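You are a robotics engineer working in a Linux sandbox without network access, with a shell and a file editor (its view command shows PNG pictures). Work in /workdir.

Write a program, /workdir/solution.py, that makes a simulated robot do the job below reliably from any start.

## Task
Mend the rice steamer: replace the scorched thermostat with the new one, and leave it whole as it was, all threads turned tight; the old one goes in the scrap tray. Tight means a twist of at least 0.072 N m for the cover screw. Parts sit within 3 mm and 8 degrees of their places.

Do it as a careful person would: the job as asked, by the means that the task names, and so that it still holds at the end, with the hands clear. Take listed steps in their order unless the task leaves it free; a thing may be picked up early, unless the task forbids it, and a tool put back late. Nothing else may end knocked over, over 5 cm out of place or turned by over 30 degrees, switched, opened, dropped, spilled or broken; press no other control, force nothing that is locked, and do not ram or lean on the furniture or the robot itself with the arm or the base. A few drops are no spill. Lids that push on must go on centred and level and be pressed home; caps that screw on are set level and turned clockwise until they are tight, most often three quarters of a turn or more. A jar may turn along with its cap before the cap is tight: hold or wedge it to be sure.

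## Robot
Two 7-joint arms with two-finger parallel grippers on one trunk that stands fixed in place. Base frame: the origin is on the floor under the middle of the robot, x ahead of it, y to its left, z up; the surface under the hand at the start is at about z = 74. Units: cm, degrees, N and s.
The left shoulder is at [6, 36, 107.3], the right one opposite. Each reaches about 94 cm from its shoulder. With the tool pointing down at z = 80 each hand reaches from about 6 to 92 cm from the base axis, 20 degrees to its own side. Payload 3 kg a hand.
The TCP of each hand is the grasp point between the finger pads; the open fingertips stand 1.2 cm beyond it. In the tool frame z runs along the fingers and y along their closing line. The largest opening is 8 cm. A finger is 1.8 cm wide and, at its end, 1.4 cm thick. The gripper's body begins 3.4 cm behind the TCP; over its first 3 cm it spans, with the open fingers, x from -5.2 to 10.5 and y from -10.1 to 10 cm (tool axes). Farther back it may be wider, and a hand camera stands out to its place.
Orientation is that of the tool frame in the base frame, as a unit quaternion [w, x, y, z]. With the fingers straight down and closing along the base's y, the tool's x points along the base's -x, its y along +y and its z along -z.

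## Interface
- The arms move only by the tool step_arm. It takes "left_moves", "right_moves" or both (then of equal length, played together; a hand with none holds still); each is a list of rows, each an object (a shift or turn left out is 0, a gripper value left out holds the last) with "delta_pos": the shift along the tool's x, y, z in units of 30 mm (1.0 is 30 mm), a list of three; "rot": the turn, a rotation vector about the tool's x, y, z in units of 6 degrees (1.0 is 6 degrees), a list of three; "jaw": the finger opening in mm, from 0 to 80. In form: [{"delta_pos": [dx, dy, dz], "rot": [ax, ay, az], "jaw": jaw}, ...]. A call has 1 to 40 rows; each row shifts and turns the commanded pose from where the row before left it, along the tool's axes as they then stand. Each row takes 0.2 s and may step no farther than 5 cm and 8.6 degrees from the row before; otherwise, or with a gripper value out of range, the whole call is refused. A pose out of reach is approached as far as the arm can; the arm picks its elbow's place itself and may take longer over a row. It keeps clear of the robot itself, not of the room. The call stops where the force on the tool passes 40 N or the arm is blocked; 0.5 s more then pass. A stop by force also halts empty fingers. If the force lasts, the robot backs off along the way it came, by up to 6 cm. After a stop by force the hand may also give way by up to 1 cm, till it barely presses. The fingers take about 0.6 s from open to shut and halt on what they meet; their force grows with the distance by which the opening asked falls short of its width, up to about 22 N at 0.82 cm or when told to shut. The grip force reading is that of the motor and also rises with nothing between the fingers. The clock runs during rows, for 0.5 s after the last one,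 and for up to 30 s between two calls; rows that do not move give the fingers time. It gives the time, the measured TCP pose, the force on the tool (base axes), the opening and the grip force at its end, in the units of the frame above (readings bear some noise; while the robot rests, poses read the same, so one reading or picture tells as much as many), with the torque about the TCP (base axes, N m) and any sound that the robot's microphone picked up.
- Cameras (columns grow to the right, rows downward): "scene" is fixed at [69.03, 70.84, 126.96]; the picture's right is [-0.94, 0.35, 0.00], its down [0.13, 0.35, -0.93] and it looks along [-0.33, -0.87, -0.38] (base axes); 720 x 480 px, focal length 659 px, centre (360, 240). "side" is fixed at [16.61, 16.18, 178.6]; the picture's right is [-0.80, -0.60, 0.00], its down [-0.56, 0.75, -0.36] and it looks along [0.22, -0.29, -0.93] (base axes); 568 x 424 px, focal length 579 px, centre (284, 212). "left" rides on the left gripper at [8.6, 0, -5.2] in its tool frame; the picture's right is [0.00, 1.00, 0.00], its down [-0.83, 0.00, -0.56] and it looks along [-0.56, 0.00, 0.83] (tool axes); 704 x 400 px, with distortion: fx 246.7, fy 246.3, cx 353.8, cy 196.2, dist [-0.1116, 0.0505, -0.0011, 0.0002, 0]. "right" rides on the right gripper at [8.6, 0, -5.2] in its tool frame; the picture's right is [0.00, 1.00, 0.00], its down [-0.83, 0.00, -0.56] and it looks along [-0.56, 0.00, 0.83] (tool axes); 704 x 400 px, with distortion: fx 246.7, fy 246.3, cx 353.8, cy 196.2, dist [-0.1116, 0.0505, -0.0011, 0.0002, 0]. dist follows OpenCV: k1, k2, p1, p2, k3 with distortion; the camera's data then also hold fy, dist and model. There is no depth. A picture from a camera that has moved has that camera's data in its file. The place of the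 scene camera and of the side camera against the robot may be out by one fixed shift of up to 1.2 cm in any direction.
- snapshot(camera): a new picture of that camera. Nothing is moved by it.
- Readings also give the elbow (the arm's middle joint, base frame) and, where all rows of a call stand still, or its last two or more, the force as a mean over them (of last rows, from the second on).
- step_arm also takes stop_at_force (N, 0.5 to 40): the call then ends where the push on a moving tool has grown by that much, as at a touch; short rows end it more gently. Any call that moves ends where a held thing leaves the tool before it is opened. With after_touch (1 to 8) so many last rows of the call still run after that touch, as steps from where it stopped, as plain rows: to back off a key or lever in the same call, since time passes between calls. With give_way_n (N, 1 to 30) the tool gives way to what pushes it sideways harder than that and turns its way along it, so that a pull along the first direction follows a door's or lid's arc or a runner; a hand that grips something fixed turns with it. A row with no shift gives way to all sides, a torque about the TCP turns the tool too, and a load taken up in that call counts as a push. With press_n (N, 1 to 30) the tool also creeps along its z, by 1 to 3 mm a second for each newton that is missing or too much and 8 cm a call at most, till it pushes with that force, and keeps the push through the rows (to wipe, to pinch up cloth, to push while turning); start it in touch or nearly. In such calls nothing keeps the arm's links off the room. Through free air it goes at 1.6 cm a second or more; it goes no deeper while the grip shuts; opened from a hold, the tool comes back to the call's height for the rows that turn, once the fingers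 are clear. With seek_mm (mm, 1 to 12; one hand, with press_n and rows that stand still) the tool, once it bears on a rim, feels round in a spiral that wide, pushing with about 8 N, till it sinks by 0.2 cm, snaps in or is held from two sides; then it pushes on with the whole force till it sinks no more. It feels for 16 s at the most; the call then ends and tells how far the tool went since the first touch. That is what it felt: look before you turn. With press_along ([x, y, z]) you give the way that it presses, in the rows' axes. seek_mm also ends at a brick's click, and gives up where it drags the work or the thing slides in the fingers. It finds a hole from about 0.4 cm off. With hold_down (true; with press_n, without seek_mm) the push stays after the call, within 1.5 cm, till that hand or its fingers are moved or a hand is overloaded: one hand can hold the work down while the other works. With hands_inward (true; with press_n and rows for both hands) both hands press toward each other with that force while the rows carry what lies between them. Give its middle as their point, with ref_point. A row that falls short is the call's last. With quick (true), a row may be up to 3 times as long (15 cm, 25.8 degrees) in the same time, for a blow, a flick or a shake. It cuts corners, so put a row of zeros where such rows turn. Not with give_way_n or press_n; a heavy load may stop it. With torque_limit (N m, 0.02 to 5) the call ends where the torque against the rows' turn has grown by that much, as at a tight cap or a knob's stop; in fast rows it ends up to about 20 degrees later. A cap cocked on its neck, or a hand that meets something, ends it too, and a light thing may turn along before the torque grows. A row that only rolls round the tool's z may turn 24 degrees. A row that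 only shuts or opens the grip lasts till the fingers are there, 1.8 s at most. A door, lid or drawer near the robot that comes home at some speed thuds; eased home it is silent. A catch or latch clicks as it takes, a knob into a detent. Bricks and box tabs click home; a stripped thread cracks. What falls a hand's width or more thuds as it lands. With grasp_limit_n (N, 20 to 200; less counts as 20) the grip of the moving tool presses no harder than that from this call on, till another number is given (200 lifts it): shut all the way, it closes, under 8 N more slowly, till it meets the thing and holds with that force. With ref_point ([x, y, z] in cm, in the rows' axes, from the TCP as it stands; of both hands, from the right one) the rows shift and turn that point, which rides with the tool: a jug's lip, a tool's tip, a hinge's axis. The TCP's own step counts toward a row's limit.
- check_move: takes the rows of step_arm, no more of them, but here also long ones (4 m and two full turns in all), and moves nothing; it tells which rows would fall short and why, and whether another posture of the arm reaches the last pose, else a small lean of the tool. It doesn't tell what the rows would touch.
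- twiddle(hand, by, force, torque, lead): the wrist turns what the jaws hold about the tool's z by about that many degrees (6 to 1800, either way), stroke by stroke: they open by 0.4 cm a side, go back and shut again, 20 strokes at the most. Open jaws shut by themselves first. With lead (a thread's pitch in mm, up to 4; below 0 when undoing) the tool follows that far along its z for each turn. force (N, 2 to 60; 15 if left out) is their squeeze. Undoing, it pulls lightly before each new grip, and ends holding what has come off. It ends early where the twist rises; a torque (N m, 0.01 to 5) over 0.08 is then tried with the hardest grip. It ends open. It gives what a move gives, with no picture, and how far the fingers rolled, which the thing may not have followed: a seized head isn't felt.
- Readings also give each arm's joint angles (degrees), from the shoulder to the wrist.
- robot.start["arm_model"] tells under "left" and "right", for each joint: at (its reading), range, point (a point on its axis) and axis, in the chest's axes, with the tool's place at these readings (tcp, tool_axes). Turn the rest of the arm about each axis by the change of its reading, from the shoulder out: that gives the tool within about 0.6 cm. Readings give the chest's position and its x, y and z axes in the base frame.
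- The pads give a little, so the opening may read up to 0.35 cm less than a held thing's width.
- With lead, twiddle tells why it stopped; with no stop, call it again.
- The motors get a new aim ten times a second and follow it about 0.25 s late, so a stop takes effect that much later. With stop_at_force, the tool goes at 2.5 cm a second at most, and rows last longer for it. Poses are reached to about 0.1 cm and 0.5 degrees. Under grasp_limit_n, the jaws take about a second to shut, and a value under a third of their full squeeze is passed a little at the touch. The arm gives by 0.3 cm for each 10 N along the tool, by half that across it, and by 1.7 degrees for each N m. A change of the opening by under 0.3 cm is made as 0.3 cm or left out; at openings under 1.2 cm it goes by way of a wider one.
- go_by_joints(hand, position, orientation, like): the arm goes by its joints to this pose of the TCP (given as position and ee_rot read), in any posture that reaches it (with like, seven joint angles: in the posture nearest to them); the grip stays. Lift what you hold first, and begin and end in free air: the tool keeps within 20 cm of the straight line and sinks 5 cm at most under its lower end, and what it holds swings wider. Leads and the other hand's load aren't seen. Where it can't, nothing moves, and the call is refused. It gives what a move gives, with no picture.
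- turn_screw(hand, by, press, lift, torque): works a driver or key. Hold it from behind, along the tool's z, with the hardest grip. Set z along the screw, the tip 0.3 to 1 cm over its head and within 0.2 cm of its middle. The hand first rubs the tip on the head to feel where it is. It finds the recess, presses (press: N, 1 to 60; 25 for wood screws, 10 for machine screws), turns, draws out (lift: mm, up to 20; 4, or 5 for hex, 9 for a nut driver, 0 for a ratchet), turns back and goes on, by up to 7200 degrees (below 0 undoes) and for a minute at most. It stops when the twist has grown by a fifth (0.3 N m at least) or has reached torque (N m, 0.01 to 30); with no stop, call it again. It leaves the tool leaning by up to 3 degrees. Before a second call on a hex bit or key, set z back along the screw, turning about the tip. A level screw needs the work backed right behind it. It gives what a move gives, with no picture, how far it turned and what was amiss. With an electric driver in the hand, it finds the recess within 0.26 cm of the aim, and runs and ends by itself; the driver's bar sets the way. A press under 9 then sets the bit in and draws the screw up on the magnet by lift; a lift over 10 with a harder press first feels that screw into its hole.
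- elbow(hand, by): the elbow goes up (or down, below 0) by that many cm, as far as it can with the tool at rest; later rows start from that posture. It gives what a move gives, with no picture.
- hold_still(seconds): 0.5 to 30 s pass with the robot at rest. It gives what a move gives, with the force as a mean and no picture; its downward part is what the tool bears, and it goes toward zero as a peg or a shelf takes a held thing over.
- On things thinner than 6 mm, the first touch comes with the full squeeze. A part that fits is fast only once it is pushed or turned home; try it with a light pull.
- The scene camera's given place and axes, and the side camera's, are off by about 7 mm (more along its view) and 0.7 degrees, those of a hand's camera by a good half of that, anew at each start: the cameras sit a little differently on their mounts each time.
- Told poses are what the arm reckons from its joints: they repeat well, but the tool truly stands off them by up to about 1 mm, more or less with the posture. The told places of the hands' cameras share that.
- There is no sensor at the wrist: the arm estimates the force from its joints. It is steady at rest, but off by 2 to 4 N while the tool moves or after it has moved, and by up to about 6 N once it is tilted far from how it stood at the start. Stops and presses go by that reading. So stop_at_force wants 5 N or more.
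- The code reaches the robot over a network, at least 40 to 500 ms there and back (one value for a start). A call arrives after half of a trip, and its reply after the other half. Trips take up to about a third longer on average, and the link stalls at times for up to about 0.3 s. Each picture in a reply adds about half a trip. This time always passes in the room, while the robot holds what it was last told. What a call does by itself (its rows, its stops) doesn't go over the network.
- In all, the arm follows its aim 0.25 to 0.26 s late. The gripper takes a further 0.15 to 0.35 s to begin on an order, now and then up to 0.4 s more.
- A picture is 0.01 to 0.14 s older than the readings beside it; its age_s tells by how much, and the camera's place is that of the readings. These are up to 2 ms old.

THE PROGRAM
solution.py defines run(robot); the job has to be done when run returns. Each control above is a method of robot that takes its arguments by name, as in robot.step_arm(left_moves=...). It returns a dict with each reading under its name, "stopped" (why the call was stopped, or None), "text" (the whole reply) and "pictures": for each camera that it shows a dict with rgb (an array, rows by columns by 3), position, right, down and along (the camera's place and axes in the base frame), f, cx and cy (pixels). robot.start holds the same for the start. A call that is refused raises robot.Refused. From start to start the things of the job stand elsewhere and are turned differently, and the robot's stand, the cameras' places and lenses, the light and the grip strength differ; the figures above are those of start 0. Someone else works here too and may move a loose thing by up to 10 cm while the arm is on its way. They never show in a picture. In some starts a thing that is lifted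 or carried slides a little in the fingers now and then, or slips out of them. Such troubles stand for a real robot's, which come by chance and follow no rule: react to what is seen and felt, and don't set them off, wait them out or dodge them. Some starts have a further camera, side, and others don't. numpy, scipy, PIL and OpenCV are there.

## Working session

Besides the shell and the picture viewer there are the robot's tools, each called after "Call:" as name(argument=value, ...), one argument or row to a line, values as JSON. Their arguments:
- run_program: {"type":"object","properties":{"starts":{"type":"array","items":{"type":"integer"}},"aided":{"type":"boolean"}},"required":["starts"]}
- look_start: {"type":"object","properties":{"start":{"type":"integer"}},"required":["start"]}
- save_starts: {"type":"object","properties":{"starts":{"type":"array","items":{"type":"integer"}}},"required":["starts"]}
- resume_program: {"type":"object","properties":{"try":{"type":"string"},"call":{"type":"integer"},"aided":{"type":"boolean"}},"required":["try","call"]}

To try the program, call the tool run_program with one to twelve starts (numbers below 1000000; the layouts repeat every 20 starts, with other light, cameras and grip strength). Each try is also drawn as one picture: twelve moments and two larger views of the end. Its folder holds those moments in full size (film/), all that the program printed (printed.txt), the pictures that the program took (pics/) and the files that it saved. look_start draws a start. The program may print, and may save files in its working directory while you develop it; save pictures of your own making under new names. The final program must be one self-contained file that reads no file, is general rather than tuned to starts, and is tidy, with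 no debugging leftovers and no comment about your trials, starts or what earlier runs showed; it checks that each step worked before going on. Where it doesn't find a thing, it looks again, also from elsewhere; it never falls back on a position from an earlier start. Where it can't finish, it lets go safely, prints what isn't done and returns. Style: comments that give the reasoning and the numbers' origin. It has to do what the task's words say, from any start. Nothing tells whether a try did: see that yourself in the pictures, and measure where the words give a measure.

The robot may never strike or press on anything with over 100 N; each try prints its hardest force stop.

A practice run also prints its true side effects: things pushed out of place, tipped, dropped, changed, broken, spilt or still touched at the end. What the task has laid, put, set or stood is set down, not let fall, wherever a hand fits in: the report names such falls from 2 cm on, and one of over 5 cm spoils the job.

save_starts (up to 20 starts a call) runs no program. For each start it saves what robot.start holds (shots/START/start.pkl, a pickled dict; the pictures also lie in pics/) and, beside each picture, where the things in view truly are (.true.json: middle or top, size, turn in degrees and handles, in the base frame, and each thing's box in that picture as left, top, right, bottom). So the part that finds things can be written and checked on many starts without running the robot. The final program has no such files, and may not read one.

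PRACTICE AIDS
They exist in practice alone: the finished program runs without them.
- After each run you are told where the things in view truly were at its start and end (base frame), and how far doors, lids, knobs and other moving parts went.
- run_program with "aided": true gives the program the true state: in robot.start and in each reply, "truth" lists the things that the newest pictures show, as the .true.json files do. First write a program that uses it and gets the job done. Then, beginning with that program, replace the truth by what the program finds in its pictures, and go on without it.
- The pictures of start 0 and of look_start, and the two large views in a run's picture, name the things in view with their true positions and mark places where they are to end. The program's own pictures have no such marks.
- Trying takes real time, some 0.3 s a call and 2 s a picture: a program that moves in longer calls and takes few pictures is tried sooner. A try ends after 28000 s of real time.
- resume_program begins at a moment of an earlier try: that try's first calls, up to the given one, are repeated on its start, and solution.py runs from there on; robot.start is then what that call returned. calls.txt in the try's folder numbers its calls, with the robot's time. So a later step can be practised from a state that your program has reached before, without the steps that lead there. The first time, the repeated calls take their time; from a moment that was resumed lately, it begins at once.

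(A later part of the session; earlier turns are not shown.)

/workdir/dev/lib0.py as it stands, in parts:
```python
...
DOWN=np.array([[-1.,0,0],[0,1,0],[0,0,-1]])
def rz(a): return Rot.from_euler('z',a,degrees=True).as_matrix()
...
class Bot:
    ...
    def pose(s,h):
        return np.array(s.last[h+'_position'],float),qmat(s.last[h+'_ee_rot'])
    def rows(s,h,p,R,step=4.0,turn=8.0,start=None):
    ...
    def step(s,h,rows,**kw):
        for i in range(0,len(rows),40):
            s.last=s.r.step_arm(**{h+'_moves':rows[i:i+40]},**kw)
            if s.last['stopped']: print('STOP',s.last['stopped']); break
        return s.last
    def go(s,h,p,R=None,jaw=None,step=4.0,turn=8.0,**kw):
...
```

View /tmp/a.png

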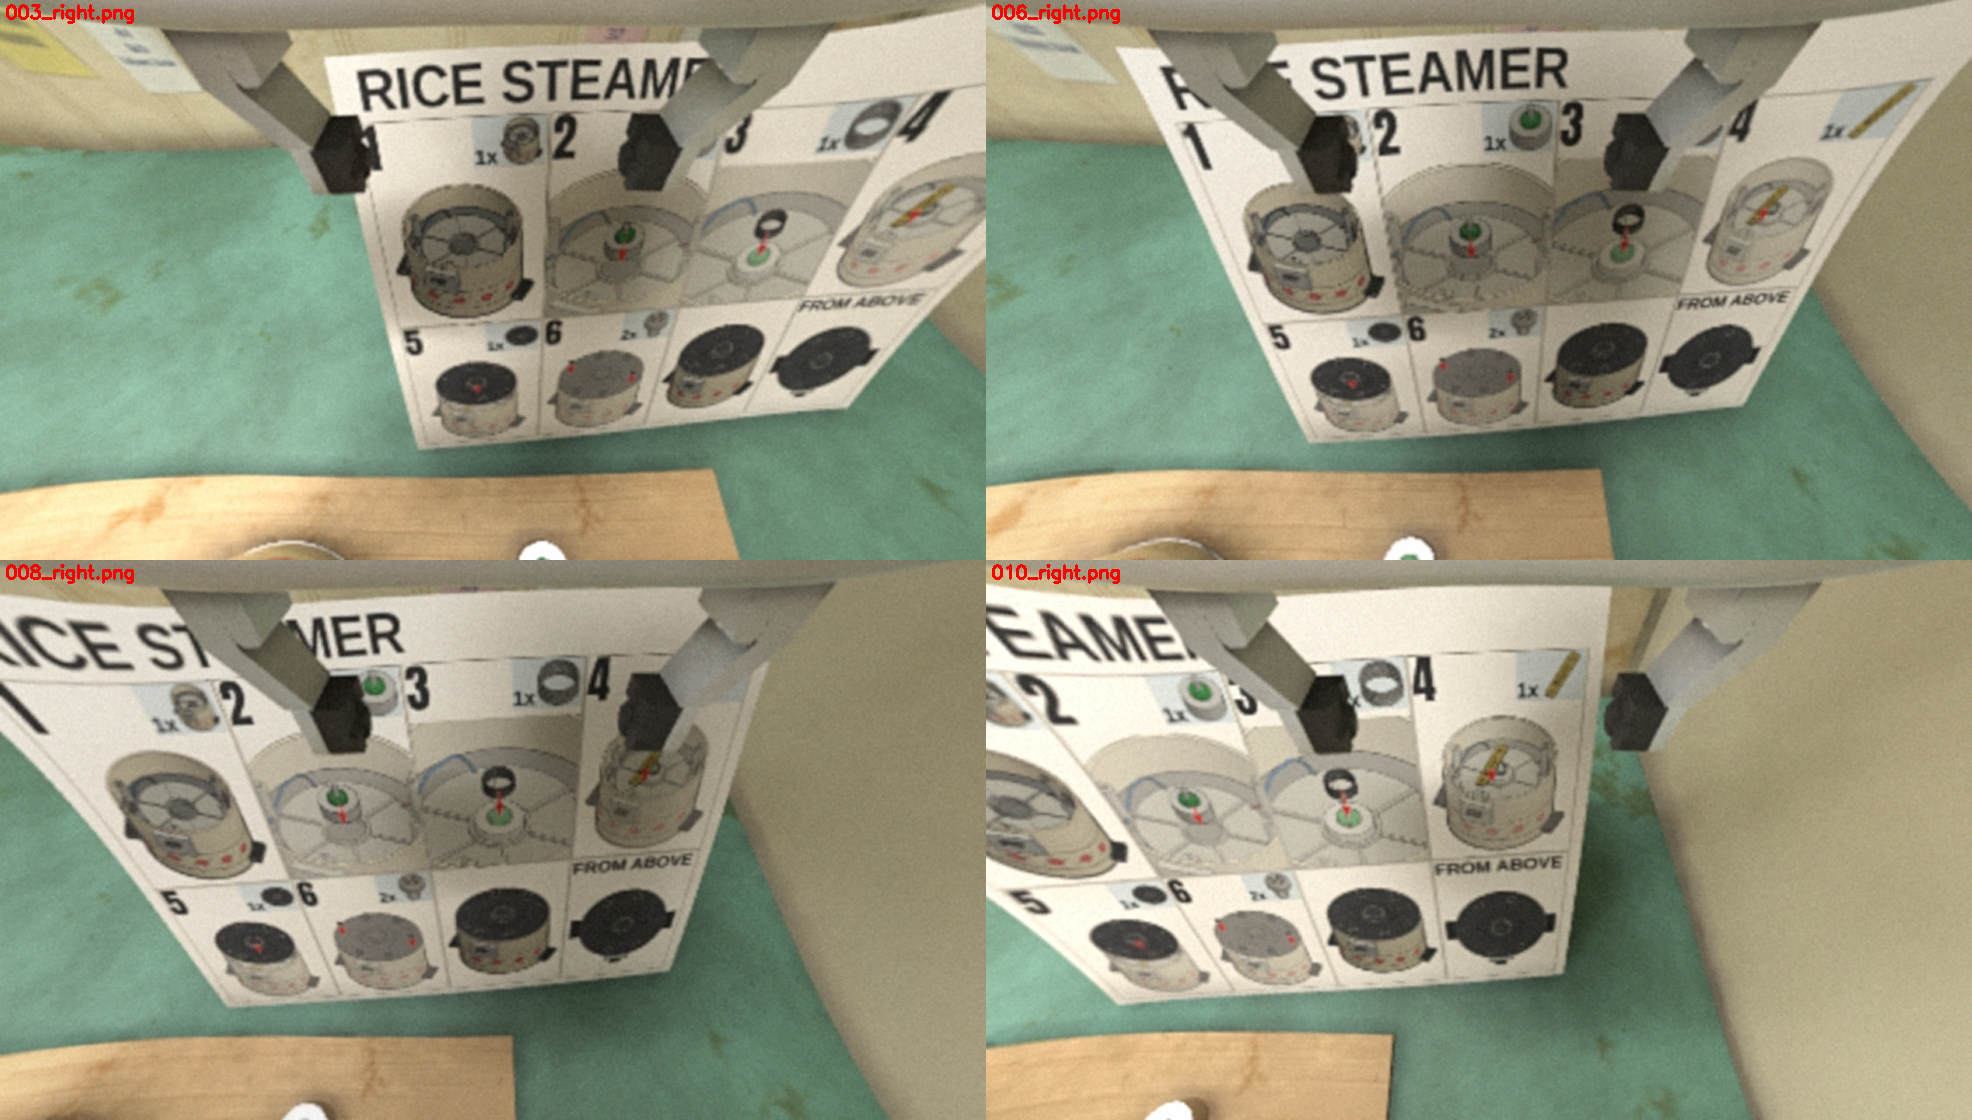

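View /tmp/b.png

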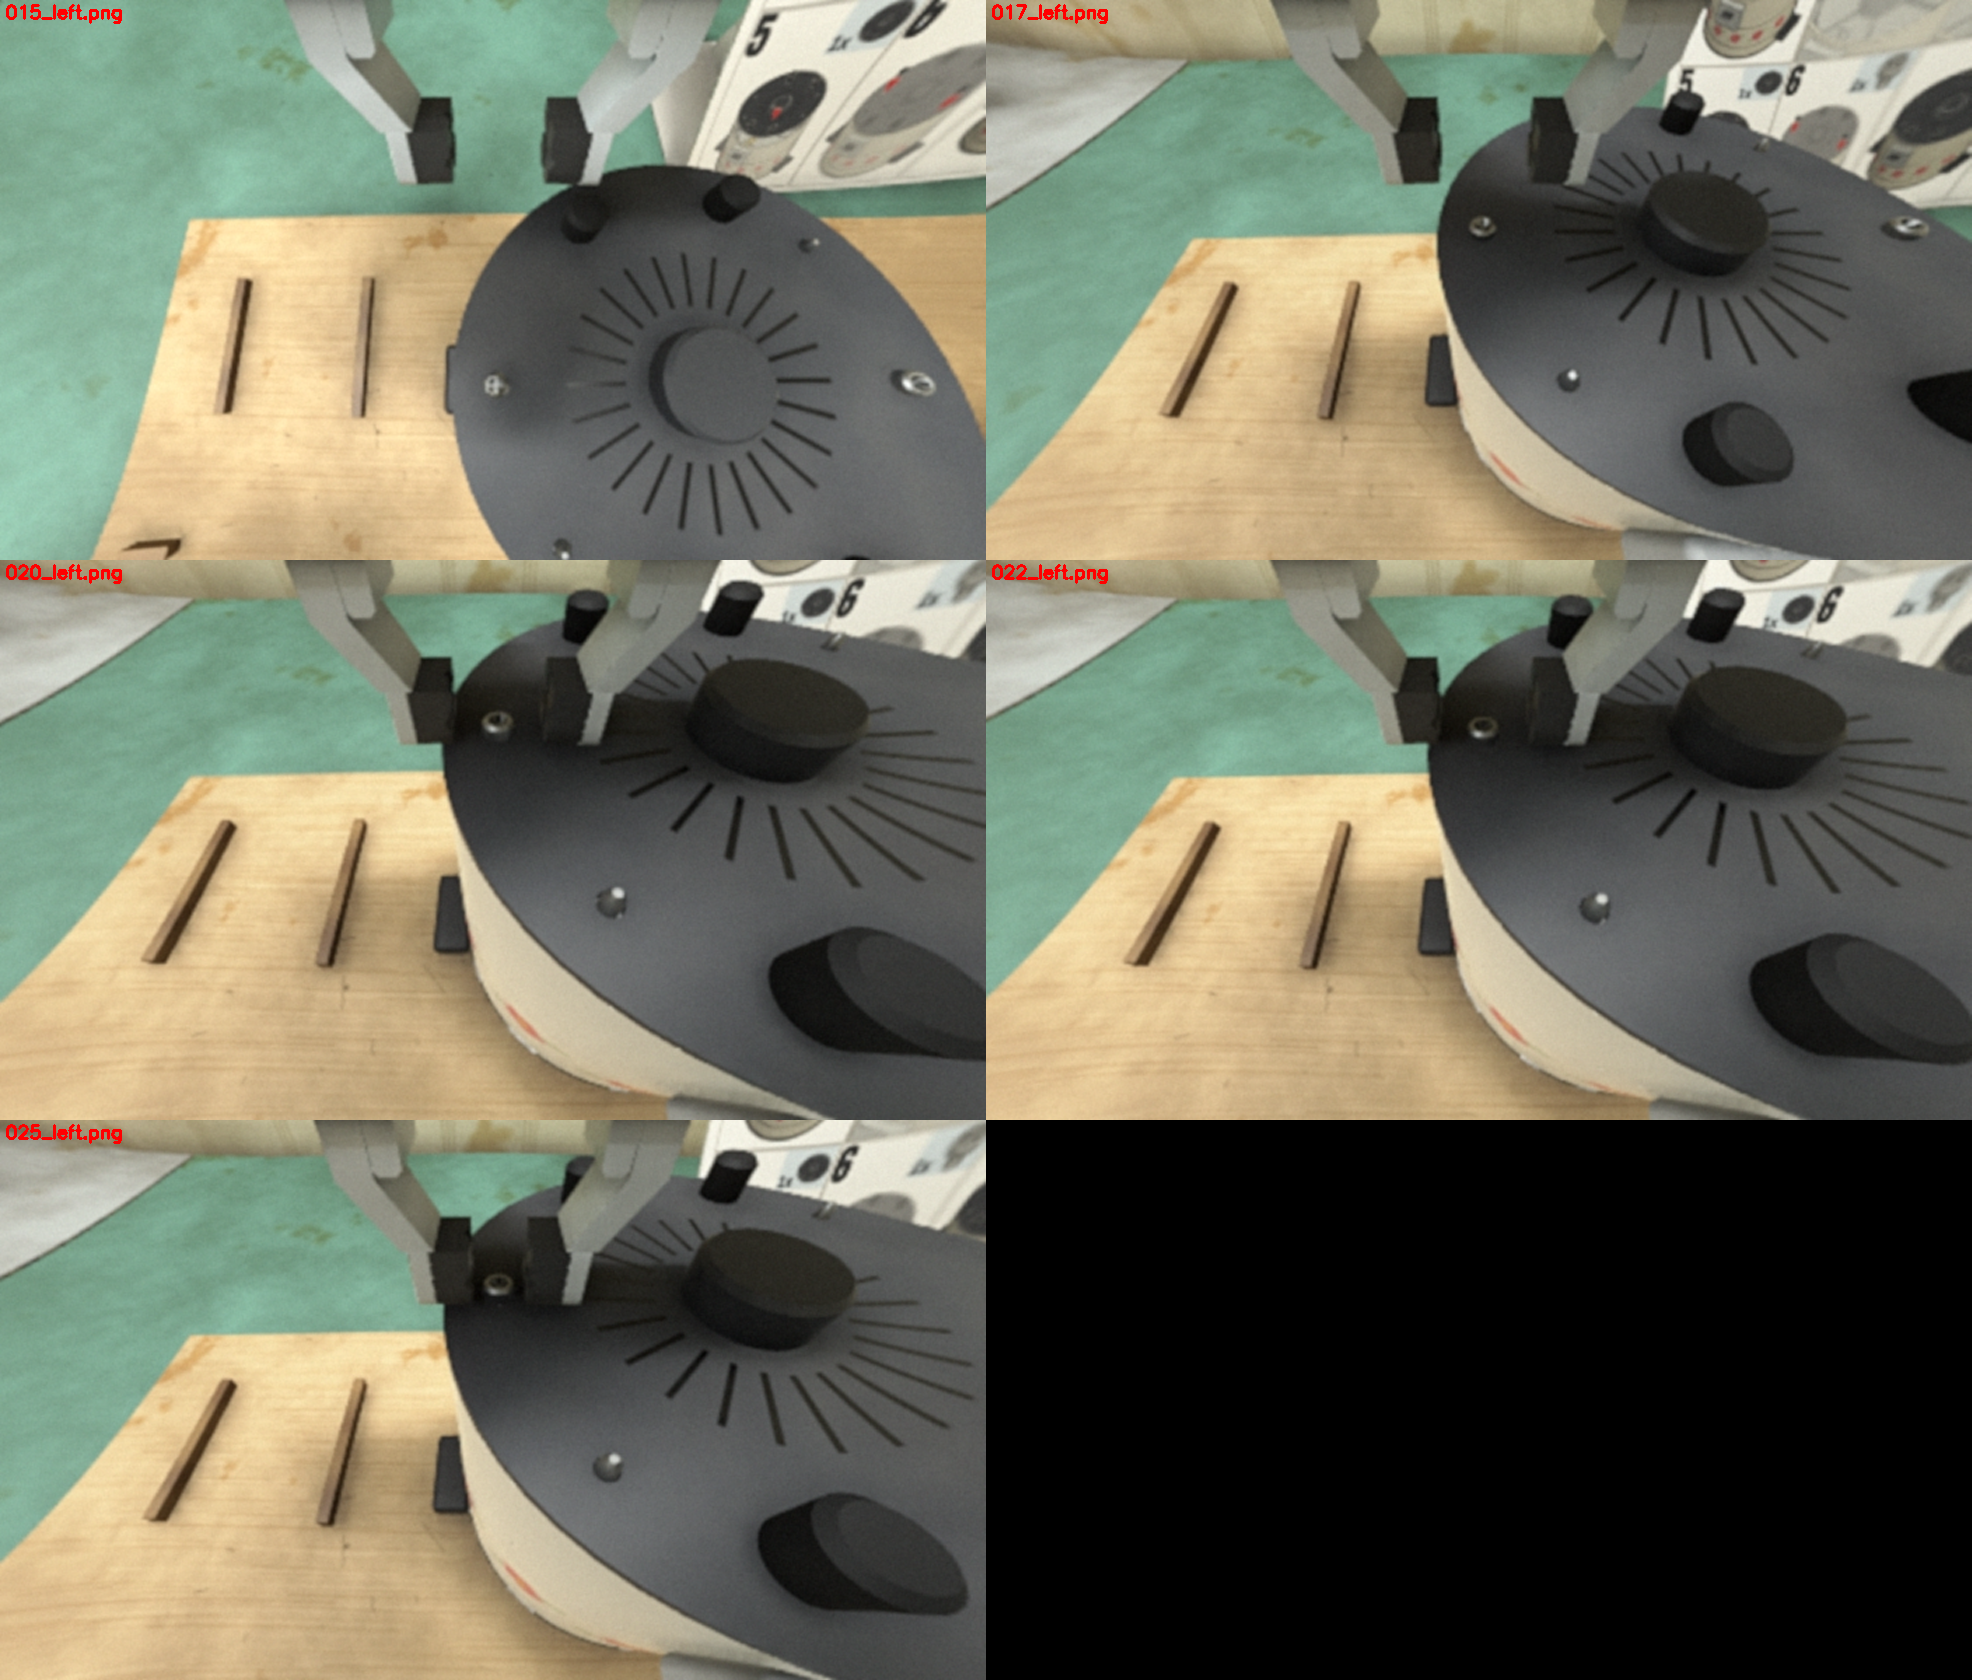

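```bash
cd /workdir; cat >> dev/lib0.py <<'E'
def show(r,h,extra=True):
    skip=('left_','right_','chest','left joints','right joints','time_s')
    print('   t',r['time_s'],r[h+'_position'],'F',r[h+'_wrist_force'],'T',r[h+'_torque'],'open',r[h+'_opening'],'grip',r[h+'_grasp_force'],'J7',r[h+'_joint angles'][6],'|',' ; '.join(l for l in r['text'].split('\n') if not l.startswith(skip)))
def truth(r,*names):
    for t in r.get('truth') or []:
        if any(n in t['name'] for n in names): print('      TRUE',t['name'],t.get('centre'),t.get('size'),'yaw',t.get('yaw'),'tilt',t.get('tilt'),t.get('foot_top_z'))
E
cat dev/lib0.py > solution.py; cat >> solution.py <<'E'
def run(robot):
    b=Bot(robot)
    for i in range(4):
        r=b.last=robot.twiddle(hand='left',by=-720,force=30,lead=-0.8)
        show(r,'left')
        r2=robot.snapshot(camera='left'); truth(r2,'cover screw')
        if r['left_opening']<1.1: break
    p,R=b.pose('left')
    r=b.go('left',p+[0,0,3],R,step=0.5); show(r,'left')
    r2=robot.snapshot(camera='left'); truth(r2,'cover screw')
E
```

```text
(no output)
```

Call:
resume_program(
  try="runs/003_start0",
  call=21,
  aided=true,
)

```text
start 0: the program ran to its end; ended at 188 s after 6 calls; force stops 0; side effects: rc screw is still touched; picture: runs/004_start0/film.png
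truly, at the start (base frame, cm): new thermostat middle [55.3, -11.5, 77.1], turned 156.0 degrees; rice steamer bottom cover middle [47.8, 8.5, 90.7], turned -90.0 degrees; cover screw middle [47.8, 16.1, 89.9], turned -90.0 degrees; cover screw middle [47.8, 0.9, 89.9], turned -90.0 degrees; scrap top [37.8, -17.0, 75.6], turned -90.0 degrees; upturned rice steamer middle [46.7, 8.5, 82.9], turned -90.0 degrees; rice steamer job board middle [44.8, 8.5, 75.1], turned -90.0 degrees; rice steamer leaflet middle [75.2, -21.4, 87.3], turned -86.0 degrees; scrap tray middle [37.8, -17.0, 76.6], turned -90.0 degrees; stubby screwdriver middle [31.8, 0.0, 76.8], turned -90.0 degrees
truly, at the end (base frame, cm): new thermostat middle [55.3, -11.5, 77.1], turned 156.0 degrees; rice steamer bottom cover middle [47.8, 8.6, 90.7], turned -90.0 degrees; cover screw middle [47.7, 16.2, 93.9], turned 154.0 degrees; cover screw middle [47.8, 1.0, 89.9], turned -90.0 degrees; scrap top [37.8, -17.0, 75.6], turned -90.0 degrees; upturned rice steamer middle [46.7, 8.6, 82.9], turned -90.0 degrees; rice steamer job board middle [44.8, 8.5, 75.1], turned -90.0 degrees; stubby screwdriver middle [31.8, 0.0, 76.8], turned -90.0 degrees; scrap tray middle [37.8, -17.0, 76.6], turned -90.0 degrees; rice steamer leaflet middle [75.2, -21.4, 87.3], turned -86.0 degrees
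   t 140.6 [47.8, 16.18, 91.74] F [0.4, 1.0, 0.6] T [-0.14, 0.3, -0.13] open 1.48 grip 0.0 J7 24.5 | fingers rolled: -720.0 ; strokes: 5
      TRUE cover screw [47.7, 16.2, 90.2] [0.9, 0.9, 1.2] yaw -93.0 tilt 0 [89.6, 90.8]
      TRUE cover screw [47.8, 1.0, 89.9] [0.9, 0.9, 1.2] yaw -90.0 tilt 0 [89.3, 90.5]
   t 185.2 [47.77, 16.23, 92.38] F [0.0, 0.8, -0.7] T [-0.11, 0.07, 0.08] open 0.74 grip 22.2 J7 94.6 | fingers rolled: -610.0 ; strokes: 4 ; stopped: it has come off its thread and is still held
      TRUE cover screw [47.8, 16.2, 90.8] [0.9, 0.9, 1.2] yaw 154.0 tilt 0 [90.2, 91.4]
      TRUE cover screw [47.8, 1.0, 89.9] [0.9, 0.9, 1.2] yaw -90.0 tilt 0 [89.3, 90.5]
left go [47.77 16.23 95.38] err [0.01 0.01 0.02] 0.16 F [0.0, -0.1, 0.2] J [12.9, -4.6, 12.5, 143.1, 1.7, 41.2, 93.7] t 187.5
   t 187.5 [47.78, 16.24, 95.4] F [0.0, -0.1, 0.2] T [0.04, -0.03, -0.02] open 0.74 grip 21.8 J7 93.7 | 
      TRUE cover screw [47.7, 16.2, 93.9] [0.9, 0.9, 1.2] yaw 154.0 tilt 0 [93.3, 94.5]
      TRUE cover screw [47.8, 1.0, 89.9] [0.9, 0.9, 1.2] yaw -90.0 tilt 0 [89.3, 90.5]
```

```bash
cd /workdir; ls runs; cat runs/004*/printed.txt; ls runs/004*/pics/*.png
```

```text
002_start0
003_start0
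004_start0
   t 140.6 [47.8, 16.18, 91.74] F [0.4, 1.0, 0.6] T [-0.14, 0.3, -0.13] open 1.48 grip 0.0 J7 24.5 | fingers rolled: -720.0 ; strokes: 5
      TRUE cover screw [47.7, 16.2, 90.2] [0.9, 0.9, 1.2] yaw -93.0 tilt 0 [89.6, 90.8]
      TRUE cover screw [47.8, 1.0, 89.9] [0.9, 0.9, 1.2] yaw -90.0 tilt 0 [89.3, 90.5]
   t 185.2 [47.77, 16.23, 92.38] F [0.0, 0.8, -0.7] T [-0.11, 0.07, 0.08] open 0.74 grip 22.2 J7 94.6 | fingers rolled: -610.0 ; strokes: 4 ; stopped: it has come off its thread and is still held
      TRUE cover screw [47.8, 16.2, 90.8] [0.9, 0.9, 1.2] yaw 154.0 tilt 0 [90.2, 91.4]
      TRUE cover screw [47.8, 1.0, 89.9] [0.9, 0.9, 1.2] yaw -90.0 tilt 0 [89.3, 90.5]
left go [47.77 16.23 95.38] err [0.01 0.01 0.02] 0.16 F [0.0, -0.1, 0.2] J [12.9, -4.6, 12.5, 143.1, 1.7, 41.2, 93.7] t 187.5
   t 187.5 [47.78, 16.24, 95.4] F [0.0, -0.1, 0.2] T [0.04, -0.03, -0.02] open 0.74 grip 21.8 J7 93.7 | 
      TRUE cover screw [47.7, 16.2, 93.9] [0.9, 0.9, 1.2] yaw 154.0 tilt 0 [93.3, 94.5]
      TRUE cover screw [47.8, 1.0, 89.9] [0.9, 0.9, 1.2] yaw -90.0 tilt 0 [89.3, 90.5]
runs/004_start0/pics/026_left.png
runs/004_start0/pics/029_left.png
runs/004_start0/pics/032_left.png
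runs/004_start0/pics/034_left.png
```

```bash
cd /workdir; cat dev/lib0.py > solution.py; cat >> solution.py <<'E'
def run(robot):
    b=Bot(robot)
    for kw in (dict(by=900,force=15,lead=0.8,torque=0.07),dict(by=180,force=30,lead=0.8,torque=0.1),dict(by=180,force=60,lead=0.8,torque=0.15),dict(by=90,force=60,torque=1.0)):
        r=b.last=robot.twiddle(hand='left',**kw)
        print(kw); show(r,'left'); truth(r,'cover screw')
    p,R=b.pose('left')
    r=b.step('left',[{'jaw':0},{},{},{},{},{},{}]); show(r,'left')
    for i in range(8):
        r=b.step('left',[{'rot':[0,0,0.5]}]*2+[{}]*4); show(r,'left'); truth(r,'cover screw')
    for i in range(12):
        r=b.step('left',[{'rot':[0,0,-0.5]}]*2+[{}]*4); show(r,'left'); truth(r,'cover screw')
    r2=robot.snapshot(camera='left'); truth(r2,'cover screw')
E
```

```text
(no output)
```

Call:
resume_program(
  try="runs/003_start0",
  call=21,
  aided=true,
)

```text
start 0: the program ran to its end; ended at 242 s after 26 calls; force stops 0; side effects: rc screw is still touched; picture: runs/005_start0/film.png
truly, at the start (base frame, cm): new thermostat middle [55.3, -11.5, 77.1], turned 156.0 degrees; rice steamer bottom cover middle [47.8, 8.5, 90.7], turned -90.0 degrees; cover screw middle [47.8, 16.1, 89.9], turned -90.0 degrees; cover screw middle [47.8, 0.9, 89.9], turned -90.0 degrees; scrap top [37.8, -17.0, 75.6], turned -90.0 degrees; upturned rice steamer middle [46.7, 8.5, 82.9], turned -90.0 degrees; rice steamer job board middle [44.8, 8.5, 75.1], turned -90.0 degrees; rice steamer leaflet middle [75.2, -21.4, 87.3], turned -86.0 degrees; scrap tray middle [37.8, -17.0, 76.6], turned -90.0 degrees; stubby screwdriver middle [31.8, 0.0, 76.8], turned -90.0 degrees
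truly, at the end (base frame, cm): new thermostat middle [55.3, -11.5, 77.1], turned 156.0 degrees; rice steamer bottom cover middle [47.8, 8.7, 90.7], turned -90.0 degrees; cover screw middle [47.8, 16.3, 89.9], turned -36.0 degrees; cover screw middle [47.8, 1.1, 89.9], turned -90.0 degrees; scrap top [37.8, -17.0, 75.6], turned -90.0 degrees; upturned rice steamer middle [46.7, 8.7, 82.9], turned -90.0 degrees; rice steamer job board middle [44.8, 8.5, 75.1], turned -90.0 degrees; stubby screwdriver middle [31.8, 0.0, 76.8], turned -90.0 degrees; scrap tray middle [37.8, -17.0, 76.6], turned -90.0 degrees; rice steamer leaflet middle [75.2, -21.4, 87.3], turned -86.0 degrees
er screw [47.8, 1.1, 89.9] [0.9, 0.9, 1.2] yaw -90.0 tilt 0 [89.3, 90.5]
   t 227.9 [47.92, 16.25, 91.45] F [-0.4, 0.3, 0.3] T [-0.15, 0.09, -0.02] open 0.78 grip 21.5 J7 -168.8 | 
      TRUE cover screw [47.8, 16.3, 89.9] [0.9, 0.9, 1.2] yaw -80.0 tilt 0 [89.3, 90.5]
      TRUE cover screw [47.8, 1.1, 89.9] [0.9, 0.9, 1.2] yaw -90.0 tilt 0 [89.3, 90.5]
   t 229.8 [47.93, 16.25, 91.44] F [0.2, 0.2, 0.8] T [-0.09, 0.13, 0.0] open 0.78 grip 22.4 J7 -163.6 | 
      TRUE cover screw [47.8, 16.3, 89.9] [0.9, 0.9, 1.2] yaw -73.0 tilt 0 [89.3, 90.5]
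      TRUE cover screw [47.8, 1.1, 89.9] [0.9, 0.9, 1.2] yaw -90.0 tilt 0 [89.3, 90.5]
   t 231.8 [47.94, 16.27, 91.45] F [1.1, 0.2, 0.9] T [-0.12, 0.23, -0.12] open 0.78 grip 22.1 J7 -158.5 | 
      TRUE cover screw [47.8, 16.3, 89.9] [0.9, 0.9, 1.2] yaw -67.0 tilt 0 [89.3, 90.5]
      TRUE cover screw [47.8, 1.1, 89.9] [0.9, 0.9, 1.2] yaw -90.0 tilt 0 [89.3, 90.5]
   t 233.7 [47.94, 16.27, 91.45] F [0.9, -0.1, 1.1] T [-0.11, 0.23, -0.03] open 0.78 grip 21.8 J7 -153.2 | 
      TRUE cover screw [47.8, 16.3, 89.9] [0.9, 0.9, 1.2] yaw -61.0 tilt 0 [89.3, 90.5]
      TRUE cover screw [47.8, 1.1, 89.9] [0.9, 0.9, 1.2] yaw -90.0 tilt 0 [89.3, 90.5]
   t 235.6 [47.95, 16.28, 91.45] F [0.8, 0.4, 1.2] T [-0.06, 0.23, -0.02] open 0.78 grip 22.1 J7 -147.9 | 
      TRUE cover screw [47.8, 16.3, 89.9] [0.9, 0.9, 1.2] yaw -54.0 tilt 0 [89.3, 90.5]
      TRUE cover screw [47.8, 1.1, 89.9] [0.9, 0.9, 1.2] yaw -90.0 tilt 0 [89.3, 90.5]
   t 237.5 [47.95, 16.29, 91.45] F [1.2, 2.5, 1.2] T [-0.07, 0.14, -0.12] open 0.78 grip 22.2 J7 -142.9 | 
      TRUE cover screw [47.8, 16.3, 89.9] [0.9, 0.9, 1.2] yaw -48.0 tilt 0 [89.3, 90.5]
      TRUE cover screw [47.8, 1.1, 89.9] [0.9, 0.9, 1.2] yaw -90.0 tilt 0 [89.3, 90.5]
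   t 239.4 [47.95, 16.3, 91.45] F [1.4, 2.6, 0.7] T [-0.04, 0.28, -0.1] open 0.78 grip 22.0 J7 -138.0 | 
      TRUE cover screw [47.8, 16.3, 89.9] [0.9, 0.9, 1.2] yaw -42.0 tilt 0 [89.3, 90.5]
      TRUE cover screw [47.8, 1.1, 89.9] [0.9, 0.9, 1.2] yaw -90.0 tilt 0 [89.3, 90.5]
   t 241.3 [47.96, 16.29, 91.45] F [2.1, 2.5, 1.5] T [0.01, 0.14, 0.04] open 0.78 grip 21.7 J7 -133.8 | 
      TRUE cover screw [47.8, 16.3, 89.9] [0.9, 0.9, 1.2] yaw -36.0 tilt 0 [89.3, 90.5]
      TRUE cover screw [47.8, 1.1, 89.9] [0.9, 0.9, 1.2] yaw -90.0 tilt 0 [89.3, 90.5]
      TRUE cover screw [47.8, 16.3, 89.9] [0.9, 0.9, 1.2] yaw -36.0 tilt 0 [89.3, 90.5]
      TRUE cover screw [47.8, 1.1, 89.9] [0.9, 0.9, 1.2] yaw -90.0 tilt 0 [89.3, 90.5]
```

```bash
cd /workdir; grep -v "47.8, 1.0, 89.9" runs/005*/printed.txt
```

```text
{'by': 900, 'force': 15, 'lead': 0.8, 'torque': 0.07}
   t 142.8 [47.84, 16.18, 91.5] F [0.3, 0.4, -0.1] T [-0.16, 0.17, -0.1] open 1.56 grip 0.0 J7 -153.9 | fingers rolled: 900.0 ; strokes: 8
      TRUE cover screw [47.8, 16.2, 89.9] [0.9, 0.9, 1.2] yaw -96.0 tilt 0 [89.3, 90.5]
{'by': 180, 'force': 30, 'lead': 0.8, 'torque': 0.1}
   t 170.8 [47.87, 16.31, 91.46] F [-0.2, 0.3, -0.9] T [0.09, 0.31, 0.03] open 1.44 grip 0.2 J7 -94.2 | fingers rolled: 180.0 ; strokes: 3
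      TRUE cover screw [47.8, 16.2, 89.9] [0.9, 0.9, 1.2] yaw -99.0 tilt 0 [89.3, 90.5]
{'by': 180, 'force': 60, 'lead': 0.8, 'torque': 0.15}
   t 190.4 [47.91, 16.39, 91.49] F [-0.5, 0.0, 0.8] T [0.12, 0.02, -0.09] open 1.44 grip 0.0 J7 -94.6 | fingers rolled: 180.0 ; strokes: 3
      TRUE cover screw [47.8, 16.2, 89.9] [0.9, 0.9, 1.2] yaw -100.0 tilt 0 [89.3, 90.5]
{'by': 90, 'force': 60, 'torque': 1.0}
   t 198.1 [47.92, 16.22, 91.47] F [0.5, 0.5, 0.0] T [-0.1, 0.14, -0.18] open 1.44 grip 0.0 J7 -184.0 | fingers rolled: 90.0 ; strokes: 2
      TRUE cover screw [47.8, 16.2, 89.9] [0.9, 0.9, 1.2] yaw -101.0 tilt 0 [89.3, 90.5]
   t 200.6 [47.91, 16.22, 91.46] F [0.3, 0.1, 0.0] T [-0.07, 0.12, -0.19] open 0.74 grip 21.9 J7 -184.0 | 
   t 202.5 [47.92, 16.21, 91.46] F [-0.1, 0.5, 0.9] T [0.04, 0.28, 0.01] open 0.74 grip 22.2 J7 -190.5 | 
      TRUE cover screw [47.8, 16.2, 89.9] [0.9, 0.9, 1.2] yaw -100.0 tilt 0 [89.3, 90.5]
   t 204.4 [47.91, 16.2, 91.46] F [1.0, -0.7, 0.2] T [0.17, 0.3, 0.15] open 0.78 grip 22.2 J7 -196.2 | 
      TRUE cover screw [47.8, 16.2, 89.9] [0.9, 0.9, 1.2] yaw -101.0 tilt 0 [89.3, 90.5]
   t 206.4 [47.89, 16.19, 91.46] F [-1.2, -2.3, 0.0] T [-0.1, 0.01, 0.08] open 0.74 grip 21.9 J7 -202.2 | 
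      TRUE cover screw [47.8, 16.2, 89.9] [0.9, 0.9, 1.2] yaw -101.0 tilt 0 [89.3, 90.5]
   t 208.3 [47.87, 16.22, 91.46] F [-0.7, -2.0, 0.4] T [-0.09, 0.2, 0.16] open 0.74 grip 21.7 J7 -208.4 | 
      TRUE cover screw [47.8, 16.2, 89.9] [0.9, 0.9, 1.2] yaw -101.0 tilt 0 [89.3, 90.5]
   t 212.6 [47.87, 16.26, 91.45] F [-0.9, -0.4, 0.5] T [-0.06, 0.08, -0.02] open 0.74 grip 21.8 J7 -178.9 | 
      TRUE cover screw [47.8, 16.3, 89.9] [0.9, 0.9, 1.2] yaw -101.0 tilt 0 [89.3, 90.5]
      TRUE cover screw [47.8, 1.1, 89.9] [0.9, 0.9, 1.2] yaw -90.0 tilt 0 [89.3, 90.5]
   t 214.5 [47.87, 16.25, 91.46] F [-0.2, -0.2, -0.1] T [-0.19, 0.13, -0.04] open 0.74 grip 21.9 J7 -184.4 | 
      TRUE cover screw [47.8, 16.3, 89.9] [0.9, 0.9, 1.2] yaw -101.0 tilt 0 [89.3, 90.5]
      TRUE cover screw [47.8, 1.1, 89.9] [0.9, 0.9, 1.2] yaw -90.0 tilt 0 [89.3, 90.5]
   t 216.4 [47.84, 16.22, 91.44] F [0.5, -0.1, 0.7] T [-0.04, 0.04, 0.09] open 0.78 grip 22.1 J7 -189.3 | 
      TRUE cover screw [47.8, 16.3, 89.9] [0.9, 0.9, 1.2] yaw -101.0 tilt 0 [89.3, 90.5]
      TRUE cover screw [47.8, 1.1, 89.9] [0.9, 0.9, 1.2] yaw -90.0 tilt 0 [89.3, 90.5]
   t 218.3 [47.85, 16.2, 91.44] F [-2.3, 0.0, 1.1] T [0.09, 0.31, -0.08] open 0.74 grip 22.2 J7 -194.9 | 
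      TRUE cover screw [47.8, 16.3, 89.9] [0.9, 0.9, 1.2] yaw -101.0 tilt 0 [89.3, 90.5]
      TRUE cover screw [47.8, 1.1, 89.9] [0.9, 0.9, 1.2] yaw -90.0 tilt 0 [89.3, 90.5]
   t 220.2 [47.86, 16.2, 91.44] F [-0.8, -2.7, 0.4] T [-0.09, 0.13, -0.01] open 0.78 grip 21.6 J7 -189.7 | 
      TRUE cover screw [47.8, 16.3, 89.9] [0.9, 0.9, 1.2] yaw -101.0 tilt 0 [89.3, 90.5]
      TRUE cover screw [47.8, 1.1, 89.9] [0.9, 0.9, 1.2] yaw -90.0 tilt 0 [89.3, 90.5]
   t 222.2 [47.87, 16.21, 91.44] F [1.3, 0.1, 0.7] T [-0.04, 0.4, -0.04] open 0.78 grip 21.7 J7 -184.2 | 
      TRUE cover screw [47.8, 16.3, 89.9] [0.9, 0.9, 1.2] yaw -97.0 tilt 0 [89.3, 90.5]
      TRUE cover screw [47.8, 1.1, 89.9] [0.9, 0.9, 1.2] yaw -90.0 tilt 0 [89.3, 90.5]
   t 224.1 [47.88, 16.21, 91.44] F [0.3, 0.0, 0.4] T [0.05, 0.18, -0.08] open 0.78 grip 22.5 J7 -179.1 | 
      TRUE cover screw [47.8, 16.3, 89.9] [0.9, 0.9, 1.2] yaw -92.0 tilt 0 [89.3, 90.5]
      TRUE cover screw [47.8, 1.1, 89.9] [0.9, 0.9, 1.2] yaw -90.0 tilt 0 [89.3, 90.5]
   t 226.0 [47.89, 16.22, 91.44] F [1.0, -0.1, -0.2] T [0.08, 0.31, 0.07] open 0.78 grip 22.1 J7 -173.8 | 
      TRUE cover screw [47.8, 16.3, 89.9] [0.9, 0.9, 1.2] yaw -86.0 tilt 0 [89.3, 90.5]
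      TRUE cover screw [47.8, 1.1, 89.9] [0.9, 0.9, 1.2] yaw -90.0 tilt 0 [89.3, 90.5]
   t 227.9 [47.92, 16.25, 91.45] F [-0.4, 0.3, 0.3] T [-0.15, 0.09, -0.02] open 0.78 grip 21.5 J7 -168.8 | 
      TRUE cover screw [47.8, 16.3, 89.9] [0.9, 0.9, 1.2] yaw -80.0 tilt 0 [89.3, 90.5]
      TRUE cover screw [47.8, 1.1, 89.9] [0.9, 0.9, 1.2] yaw -90.0 tilt 0 [89.3, 90.5]
   t 229.8 [47.93, 16.25, 91.44] F [0.2, 0.2, 0.8] T [-0.09, 0.13, 0.0] open 0.78 grip 22.4 J7 -163.6 | 
      TRUE cover screw [47.8, 16.3, 89.9] [0.9, 0.9, 1.2] yaw -73.0 tilt 0 [89.3, 90.5]
      TRUE cover screw [47.8, 1.1, 89.9] [0.9, 0.9, 1.2] yaw -90.0 tilt 0 [89.3, 90.5]
   t 231.8 [47.94, 16.27, 91.45] F [1.1, 0.2, 0.9] T [-0.12, 0.23, -0.12] open 0.78 grip 22.1 J7 -158.5 | 
      TRUE cover screw [47.8, 16.3, 89.9] [0.9, 0.9, 1.2] yaw -67.0 tilt 0 [89.3, 90.5]
      TRUE cover screw [47.8, 1.1, 89.9] [0.9, 0.9, 1.2] yaw -90.0 tilt 0 [89.3, 90.5]
   t 233.7 [47.94, 16.27, 91.45] F [0.9, -0.1, 1.1] T [-0.11, 0.23, -0.03] open 0.78 grip 21.8 J7 -153.2 | 
      TRUE cover screw [47.8, 16.3, 89.9] [0.9, 0.9, 1.2] yaw -61.0 tilt 0 [89.3, 90.5]
      TRUE cover screw [47.8, 1.1, 89.9] [0.9, 0.9, 1.2] yaw -90.0 tilt 0 [89.3, 90.5]
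   t 235.6 [47.95, 16.28, 91.45] F [0.8, 0.4, 1.2] T [-0.06, 0.23, -0.02] open 0.78 grip 22.1 J7 -147.9 | 
      TRUE cover screw [47.8, 16.3, 89.9] [0.9, 0.9, 1.2] yaw -54.0 tilt 0 [89.3, 90.5]
      TRUE cover screw [47.8, 1.1, 89.9] [0.9, 0.9, 1.2] yaw -90.0 tilt 0 [89.3, 90.5]
   t 237.5 [47.95, 16.29, 91.45] F [1.2, 2.5, 1.2] T [-0.07, 0.14, -0.12] open 0.78 grip 22.2 J7 -142.9 | 
      TRUE cover screw [47.8, 16.3, 89.9] [0.9, 0.9, 1.2] yaw -48.0 tilt 0 [89.3, 90.5]
      TRUE cover screw [47.8, 1.1, 89.9] [0.9, 0.9, 1.2] yaw -90.0 tilt 0 [89.3, 90.5]
   t 239.4 [47.95, 16.3, 91.45] F [1.4, 2.6, 0.7] T [-0.04, 0.28, -0.1] open 0.78 grip 22.0 J7 -138.0 | 
      TRUE cover screw [47.8, 16.3, 89.9] [0.9, 0.9, 1.2] yaw -42.0 tilt 0 [89.3, 90.5]
      TRUE cover screw [47.8, 1.1, 89.9] [0.9, 0.9, 1.2] yaw -90.0 tilt 0 [89.3, 90.5]
   t 241.3 [47.96, 16.29, 91.45] F [2.1, 2.5, 1.5] T [0.01, 0.14, 0.04] open 0.78 grip 21.7 J7 -133.8 | 
      TRUE cover screw [47.8, 16.3, 89.9] [0.9, 0.9, 1.2] yaw -36.0 tilt 0 [89.3, 90.5]
      TRUE cover screw [47.8, 1.1, 89.9] [0.9, 0.9, 1.2] yaw -90.0 tilt 0 [89.3, 90.5]
      TRUE cover screw [47.8, 16.3, 89.9] [0.9, 0.9, 1.2] yaw -36.0 tilt 0 [89.3, 90.5]
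      TRUE cover screw [47.8, 1.1, 89.9] [0.9, 0.9, 1.2] yaw -90.0 tilt 0 [89.3, 90.5]
```

```bash
cd /workdir; cat dev/lib0.py > solution.py; cat >> solution.py <<'E'
def run(robot):
    b=Bot(robot)
    def meas(tag,n=30):
        T=[]
        for i in range(n):
            r=b.last=robot.hold_still(seconds=0.5); T.append(r['left_torque'][2])
        T=np.array(T)
        y=[t['yaw'] for t in r['truth'] if t['name']=='cover screw' and t['centre'][1]>10]
        print(tag,'J7',r['left_joint angles'][6],'yaw',y,'Tz %.3f sd %.3f first %.3f last %.3f'%(T.mean(),T.std(),T[:10].mean(),T[-10:].mean()),'grip',r['left_grasp_force'],'t',r['time_s'])
    b.step('left',[{'jaw':16}]+[{}]*3)
    b.step('left',[{'rot':[0,0,-3]}]*6)
    b.step('left',[{'rot':[0,0,1]}]*2); meas('open cw')
    b.step('left',[{'jaw':0}]+[{}]*3)
    b.step('left',[{'rot':[0,0,1]}]*3); meas('run cw')
    b.step('left',[{'rot':[0,0,1]}]*3); meas('run cw')
    for i in range(4):
        b.step('left',[{'rot':[0,0,1]}]*(3 if i==0 else 2)); meas('seat cw')
    b.step('left',[{'rot':[0,0,1]}]*6); meas('slip cw')
    b.step('left',[{'jaw':16}]+[{}]*3); meas('opened')
    b.step('left',[{'rot':[0,0,1]}]*1); meas('open cw')
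E
```

```text
(no output)
```

Call:
resume_program(
  try="runs/005_start0",
  call=47,
  aided=true,
)

```text
start 0: the program ran to its end; ended at 623 s after 313 calls; force stops 0; side effects: none; picture: runs/006_start0/film.png
truly, at the start (base frame, cm): new thermostat middle [55.3, -11.5, 77.1], turned 156.0 degrees; rice steamer bottom cover middle [47.8, 8.5, 90.7], turned -90.0 degrees; cover screw middle [47.8, 16.1, 89.9], turned -90.0 degrees; cover screw middle [47.8, 0.9, 89.9], turned -90.0 degrees; scrap top [37.8, -17.0, 75.6], turned -90.0 degrees; upturned rice steamer middle [46.7, 8.5, 82.9], turned -90.0 degrees; rice steamer job board middle [44.8, 8.5, 75.1], turned -90.0 degrees; rice steamer leaflet middle [75.2, -21.4, 87.3], turned -86.0 degrees; scrap tray middle [37.8, -17.0, 76.6], turned -90.0 degrees; stubby screwdriver middle [31.8, 0.0, 76.8], turned -90.0 degrees
truly, at the end (base frame, cm): new thermostat middle [55.3, -11.5, 77.1], turned 156.0 degrees; rice steamer bottom cover middle [47.9, 8.6, 90.7], turned -91.0 degrees; cover screw middle [48.0, 16.2, 89.9], turned -98.0 degrees; cover screw middle [47.8, 1.0, 89.9], turned -90.0 degrees; scrap top [37.8, -17.0, 75.6], turned -90.0 degrees; upturned rice steamer middle [46.8, 8.6, 82.9], turned -91.0 degrees; rice steamer job board middle [44.8, 8.5, 75.1], turned -90.0 degrees; stubby screwdriver middle [31.8, 0.0, 76.8], turned -90.0 degrees; scrap tray middle [37.8, -17.0, 76.6], turned -90.0 degrees; rice steamer leaflet middle [75.2, -21.4, 87.3], turned -86.0 degrees
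open cw J7 -58.3 yaw [-36.0] Tz -0.041 sd 0.005 first -0.038 last -0.045 grip 0.0 t 283.2
run cw J7 -74.3 yaw [-46.0] Tz 0.055 sd 0.008 first 0.060 last 0.047 grip 22.0 t 322.6
run cw J7 -87.9 yaw [-62.0] Tz -0.168 sd 0.006 first -0.169 last -0.166 grip 22.5 t 360.1
seat cw J7 -101.4 yaw [-79.0] Tz -0.110 sd 0.005 first -0.113 last -0.110 grip 22.4 t 397.7
seat cw J7 -110.4 yaw [-90.0] Tz -0.071 sd 0.007 first -0.070 last -0.073 grip 22.1 t 434.9
seat cw J7 -119.5 yaw [-97.0] Tz 0.027 sd 0.009 first 0.032 last 0.025 grip 21.7 t 472.3
seat cw J7 -128.8 yaw [-97.0] Tz -0.185 sd 0.010 first -0.175 last -0.195 grip 21.8 t 509.6
slip cw J7 -158.6 yaw [-98.0] Tz -0.127 sd 0.006 first -0.122 last -0.131 grip 22.3 t 547.7
opened J7 -158.6 yaw [-98.0] Tz -0.144 sd 0.005 first -0.145 last -0.144 grip 0.0 t 585.8
open cw J7 -163.6 yaw [-98.0] Tz 0.050 sd 0.004 first 0.050 last 0.052 grip 0.1 t 622.9
```

```bash
cd /workdir; cat dev/lib0.py > solution.py; cat >> solution.py <<'E'
def run(robot):
    b=Bot(robot)
    b.step('left',[{'rot':[0,0,-4]}]*6)
    def yaw(r): return [t['yaw'] for t in r['truth'] if t['name']=='cover screw' and t['centre'][1]>10]
    for lim in (0.03,0.06,0.09,0.12,0.16,0.2,0.25):
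      for jaw in (16,0):
        b.step('left',[{'jaw':jaw}]+[{}]*2)
        R0=b.pose('left')[1]
        r=b.last=robot.step_arm(left_moves=[{'rot':[0,0,0.5]}]*12,torque_limit=lim)
        a=Rot.from_matrix(R0.T@b.pose('left')[1]).as_rotvec(degrees=True)[2]
        print(lim,'jaw',jaw,'turned %.1f'%a,yaw(r),r['left_torque'][2],str(r['stopped'])[:110])
        b.step('left',[{'jaw':16}])
        b.step('left',[{'rot':[0,0,-a/12]}]*2)
E
```

```text
(no output)
```

Call:
resume_program(
  try="runs/005_start0",
  call=25,
  aided=true,
)

```text
start 0: the program ran to its end; ended at 288 s after 57 calls; force stops 0; side effects: none; picture: runs/007_start0/film.png
truly, at the start (base frame, cm): new thermostat middle [55.3, -11.5, 77.1], turned 156.0 degrees; rice steamer bottom cover middle [47.8, 8.5, 90.7], turned -90.0 degrees; cover screw middle [47.8, 16.1, 89.9], turned -90.0 degrees; cover screw middle [47.8, 0.9, 89.9], turned -90.0 degrees; scrap top [37.8, -17.0, 75.6], turned -90.0 degrees; upturned rice steamer middle [46.7, 8.5, 82.9], turned -90.0 degrees; rice steamer job board middle [44.8, 8.5, 75.1], turned -90.0 degrees; rice steamer leaflet middle [75.2, -21.4, 87.3], turned -86.0 degrees; scrap tray middle [37.8, -17.0, 76.6], turned -90.0 degrees; stubby screwdriver middle [31.8, 0.0, 76.8], turned -90.0 degrees
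truly, at the end (base frame, cm): new thermostat middle [55.3, -11.5, 77.1], turned 156.0 degrees; rice steamer bottom cover middle [47.8, 8.7, 90.7], turned -90.0 degrees; cover screw middle [47.8, 16.3, 89.9], turned -99.0 degrees; cover screw middle [47.8, 1.1, 89.9], turned -90.0 degrees; scrap top [37.8, -17.0, 75.6], turned -90.0 degrees; upturned rice steamer middle [46.7, 8.7, 82.9], turned -90.0 degrees; rice steamer job board middle [44.8, 8.5, 75.1], turned -90.0 degrees; stubby screwdriver middle [31.8, 0.0, 76.8], turned -90.0 degrees; scrap tray middle [37.8, -17.0, 76.6], turned -90.0 degrees; rice steamer leaflet middle [75.2, -21.4, 87.3], turned -86.0 degrees
0.03 jaw 16 turned 4.9 [-101.0] 0.0 stopped in row 3 (left hand): the torque grew by the amount asked; the commanded pose is now the measured one
0.03 jaw 0 turned 1.1 [-99.0] 0.15 stopped in row 2 (left hand): the torque grew by the amount asked; the commanded pose is now the measured one
0.06 jaw 16 turned 36.0 [-99.0] 0.01 None
0.06 jaw 0 turned 2.7 [-99.0] 0.0 stopped in row 3 (left hand): the torque grew by the amount asked; the commanded pose is now the measured one
0.09 jaw 16 turned 11.1 [-99.0] 0.17 stopped in row 6 (left hand): the torque grew by the amount asked; the commanded pose is now the measured one
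0.09 jaw 0 turned 5.9 [-98.0] 0.14 stopped in row 4 (left hand): the torque grew by the amount asked; the commanded pose is now the measured one
0.12 jaw 16 turned 36.0 [-98.0] -0.1 None
0.12 jaw 0 turned 8.4 [-98.0] 0.16 stopped in row 5 (left hand): the torque grew by the amount asked; the commanded pose is now the measured one
0.16 jaw 16 turned 36.0 [-98.0] 0.01 None
0.16 jaw 0 turned 36.1 [-99.0] -0.01 None
0.2 jaw 16 turned 36.0 [-99.0] -0.13 None
0.2 jaw 0 turned 35.9 [-99.0] -0.05 None
0.25 jaw 16 turned 35.9 [-99.0] -0.08 None
0.25 jaw 0 turned 36.0 [-99.0] 0.05 None
```

```bash
cd /workdir; cat dev/lib0.py > solution.py; cat >> solution.py <<'E'
def run(robot):
    b=Bot(robot)
    def scr(r): return [(t['yaw'],t['centre']) for t in r['truth'] if t['name']=='cover screw' and t['centre'][1]>10][0]
    def j7(): return b.last['left_joint angles'][6]
    def home(jaw=16):
        b.step('left',[{'jaw':jaw}])
        a=(j7()-60)
        n=int(abs(a)/20)+1
        b.step('left',[{'rot':[0,0,a/n/6]}]*n)
        c=scr(b.last)[1]; p,R=b.pose('left')
        R=rz(np.degrees(np.arctan2(-R[1,0],-R[0,0])))@DOWN
        b.step('left',b.rows('left',np.array([c[0],c[1],91.45]),R))
    for jaw,lim in ((16,0.04),(0,0.12)):
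        L=[]
        for sweep in range(2):
            home(); b.step('left',[{'jaw':jaw}]+[{}]*2)
            for i in range(24):
                r=b.last=robot.step_arm(left_moves=[{'rot':[0,0,0.5]}]*3,torque_limit=lim)
                L.append(lim); lim=max(0.02,lim+(0.01 if r['stopped'] else -0.01))
        print('jaw',jaw,'mean thr %.3f'%np.mean(L[8:]),[int(round(x*100)) for x in L],scr(r))
    for jaw in (7,6,5,4,2,0):
        home(); b.step('left',[{'jaw':0}]+[{}]*2); b.step('left',[{'rot':[0,0,-2]}]*4)
        y0=scr(b.last)[0]
        b.step('left',[{'jaw':16}]); b.step('left',[{'jaw':jaw}]+[{}]*3); r=b.step('left',[{'rot':[0,0,1]}]*15)
        print('jaw',jaw,'grip',r['left_grasp_force'],r['left_opening'],'from',y0,'to',scr(r))
E
```

```text
(no output)
```

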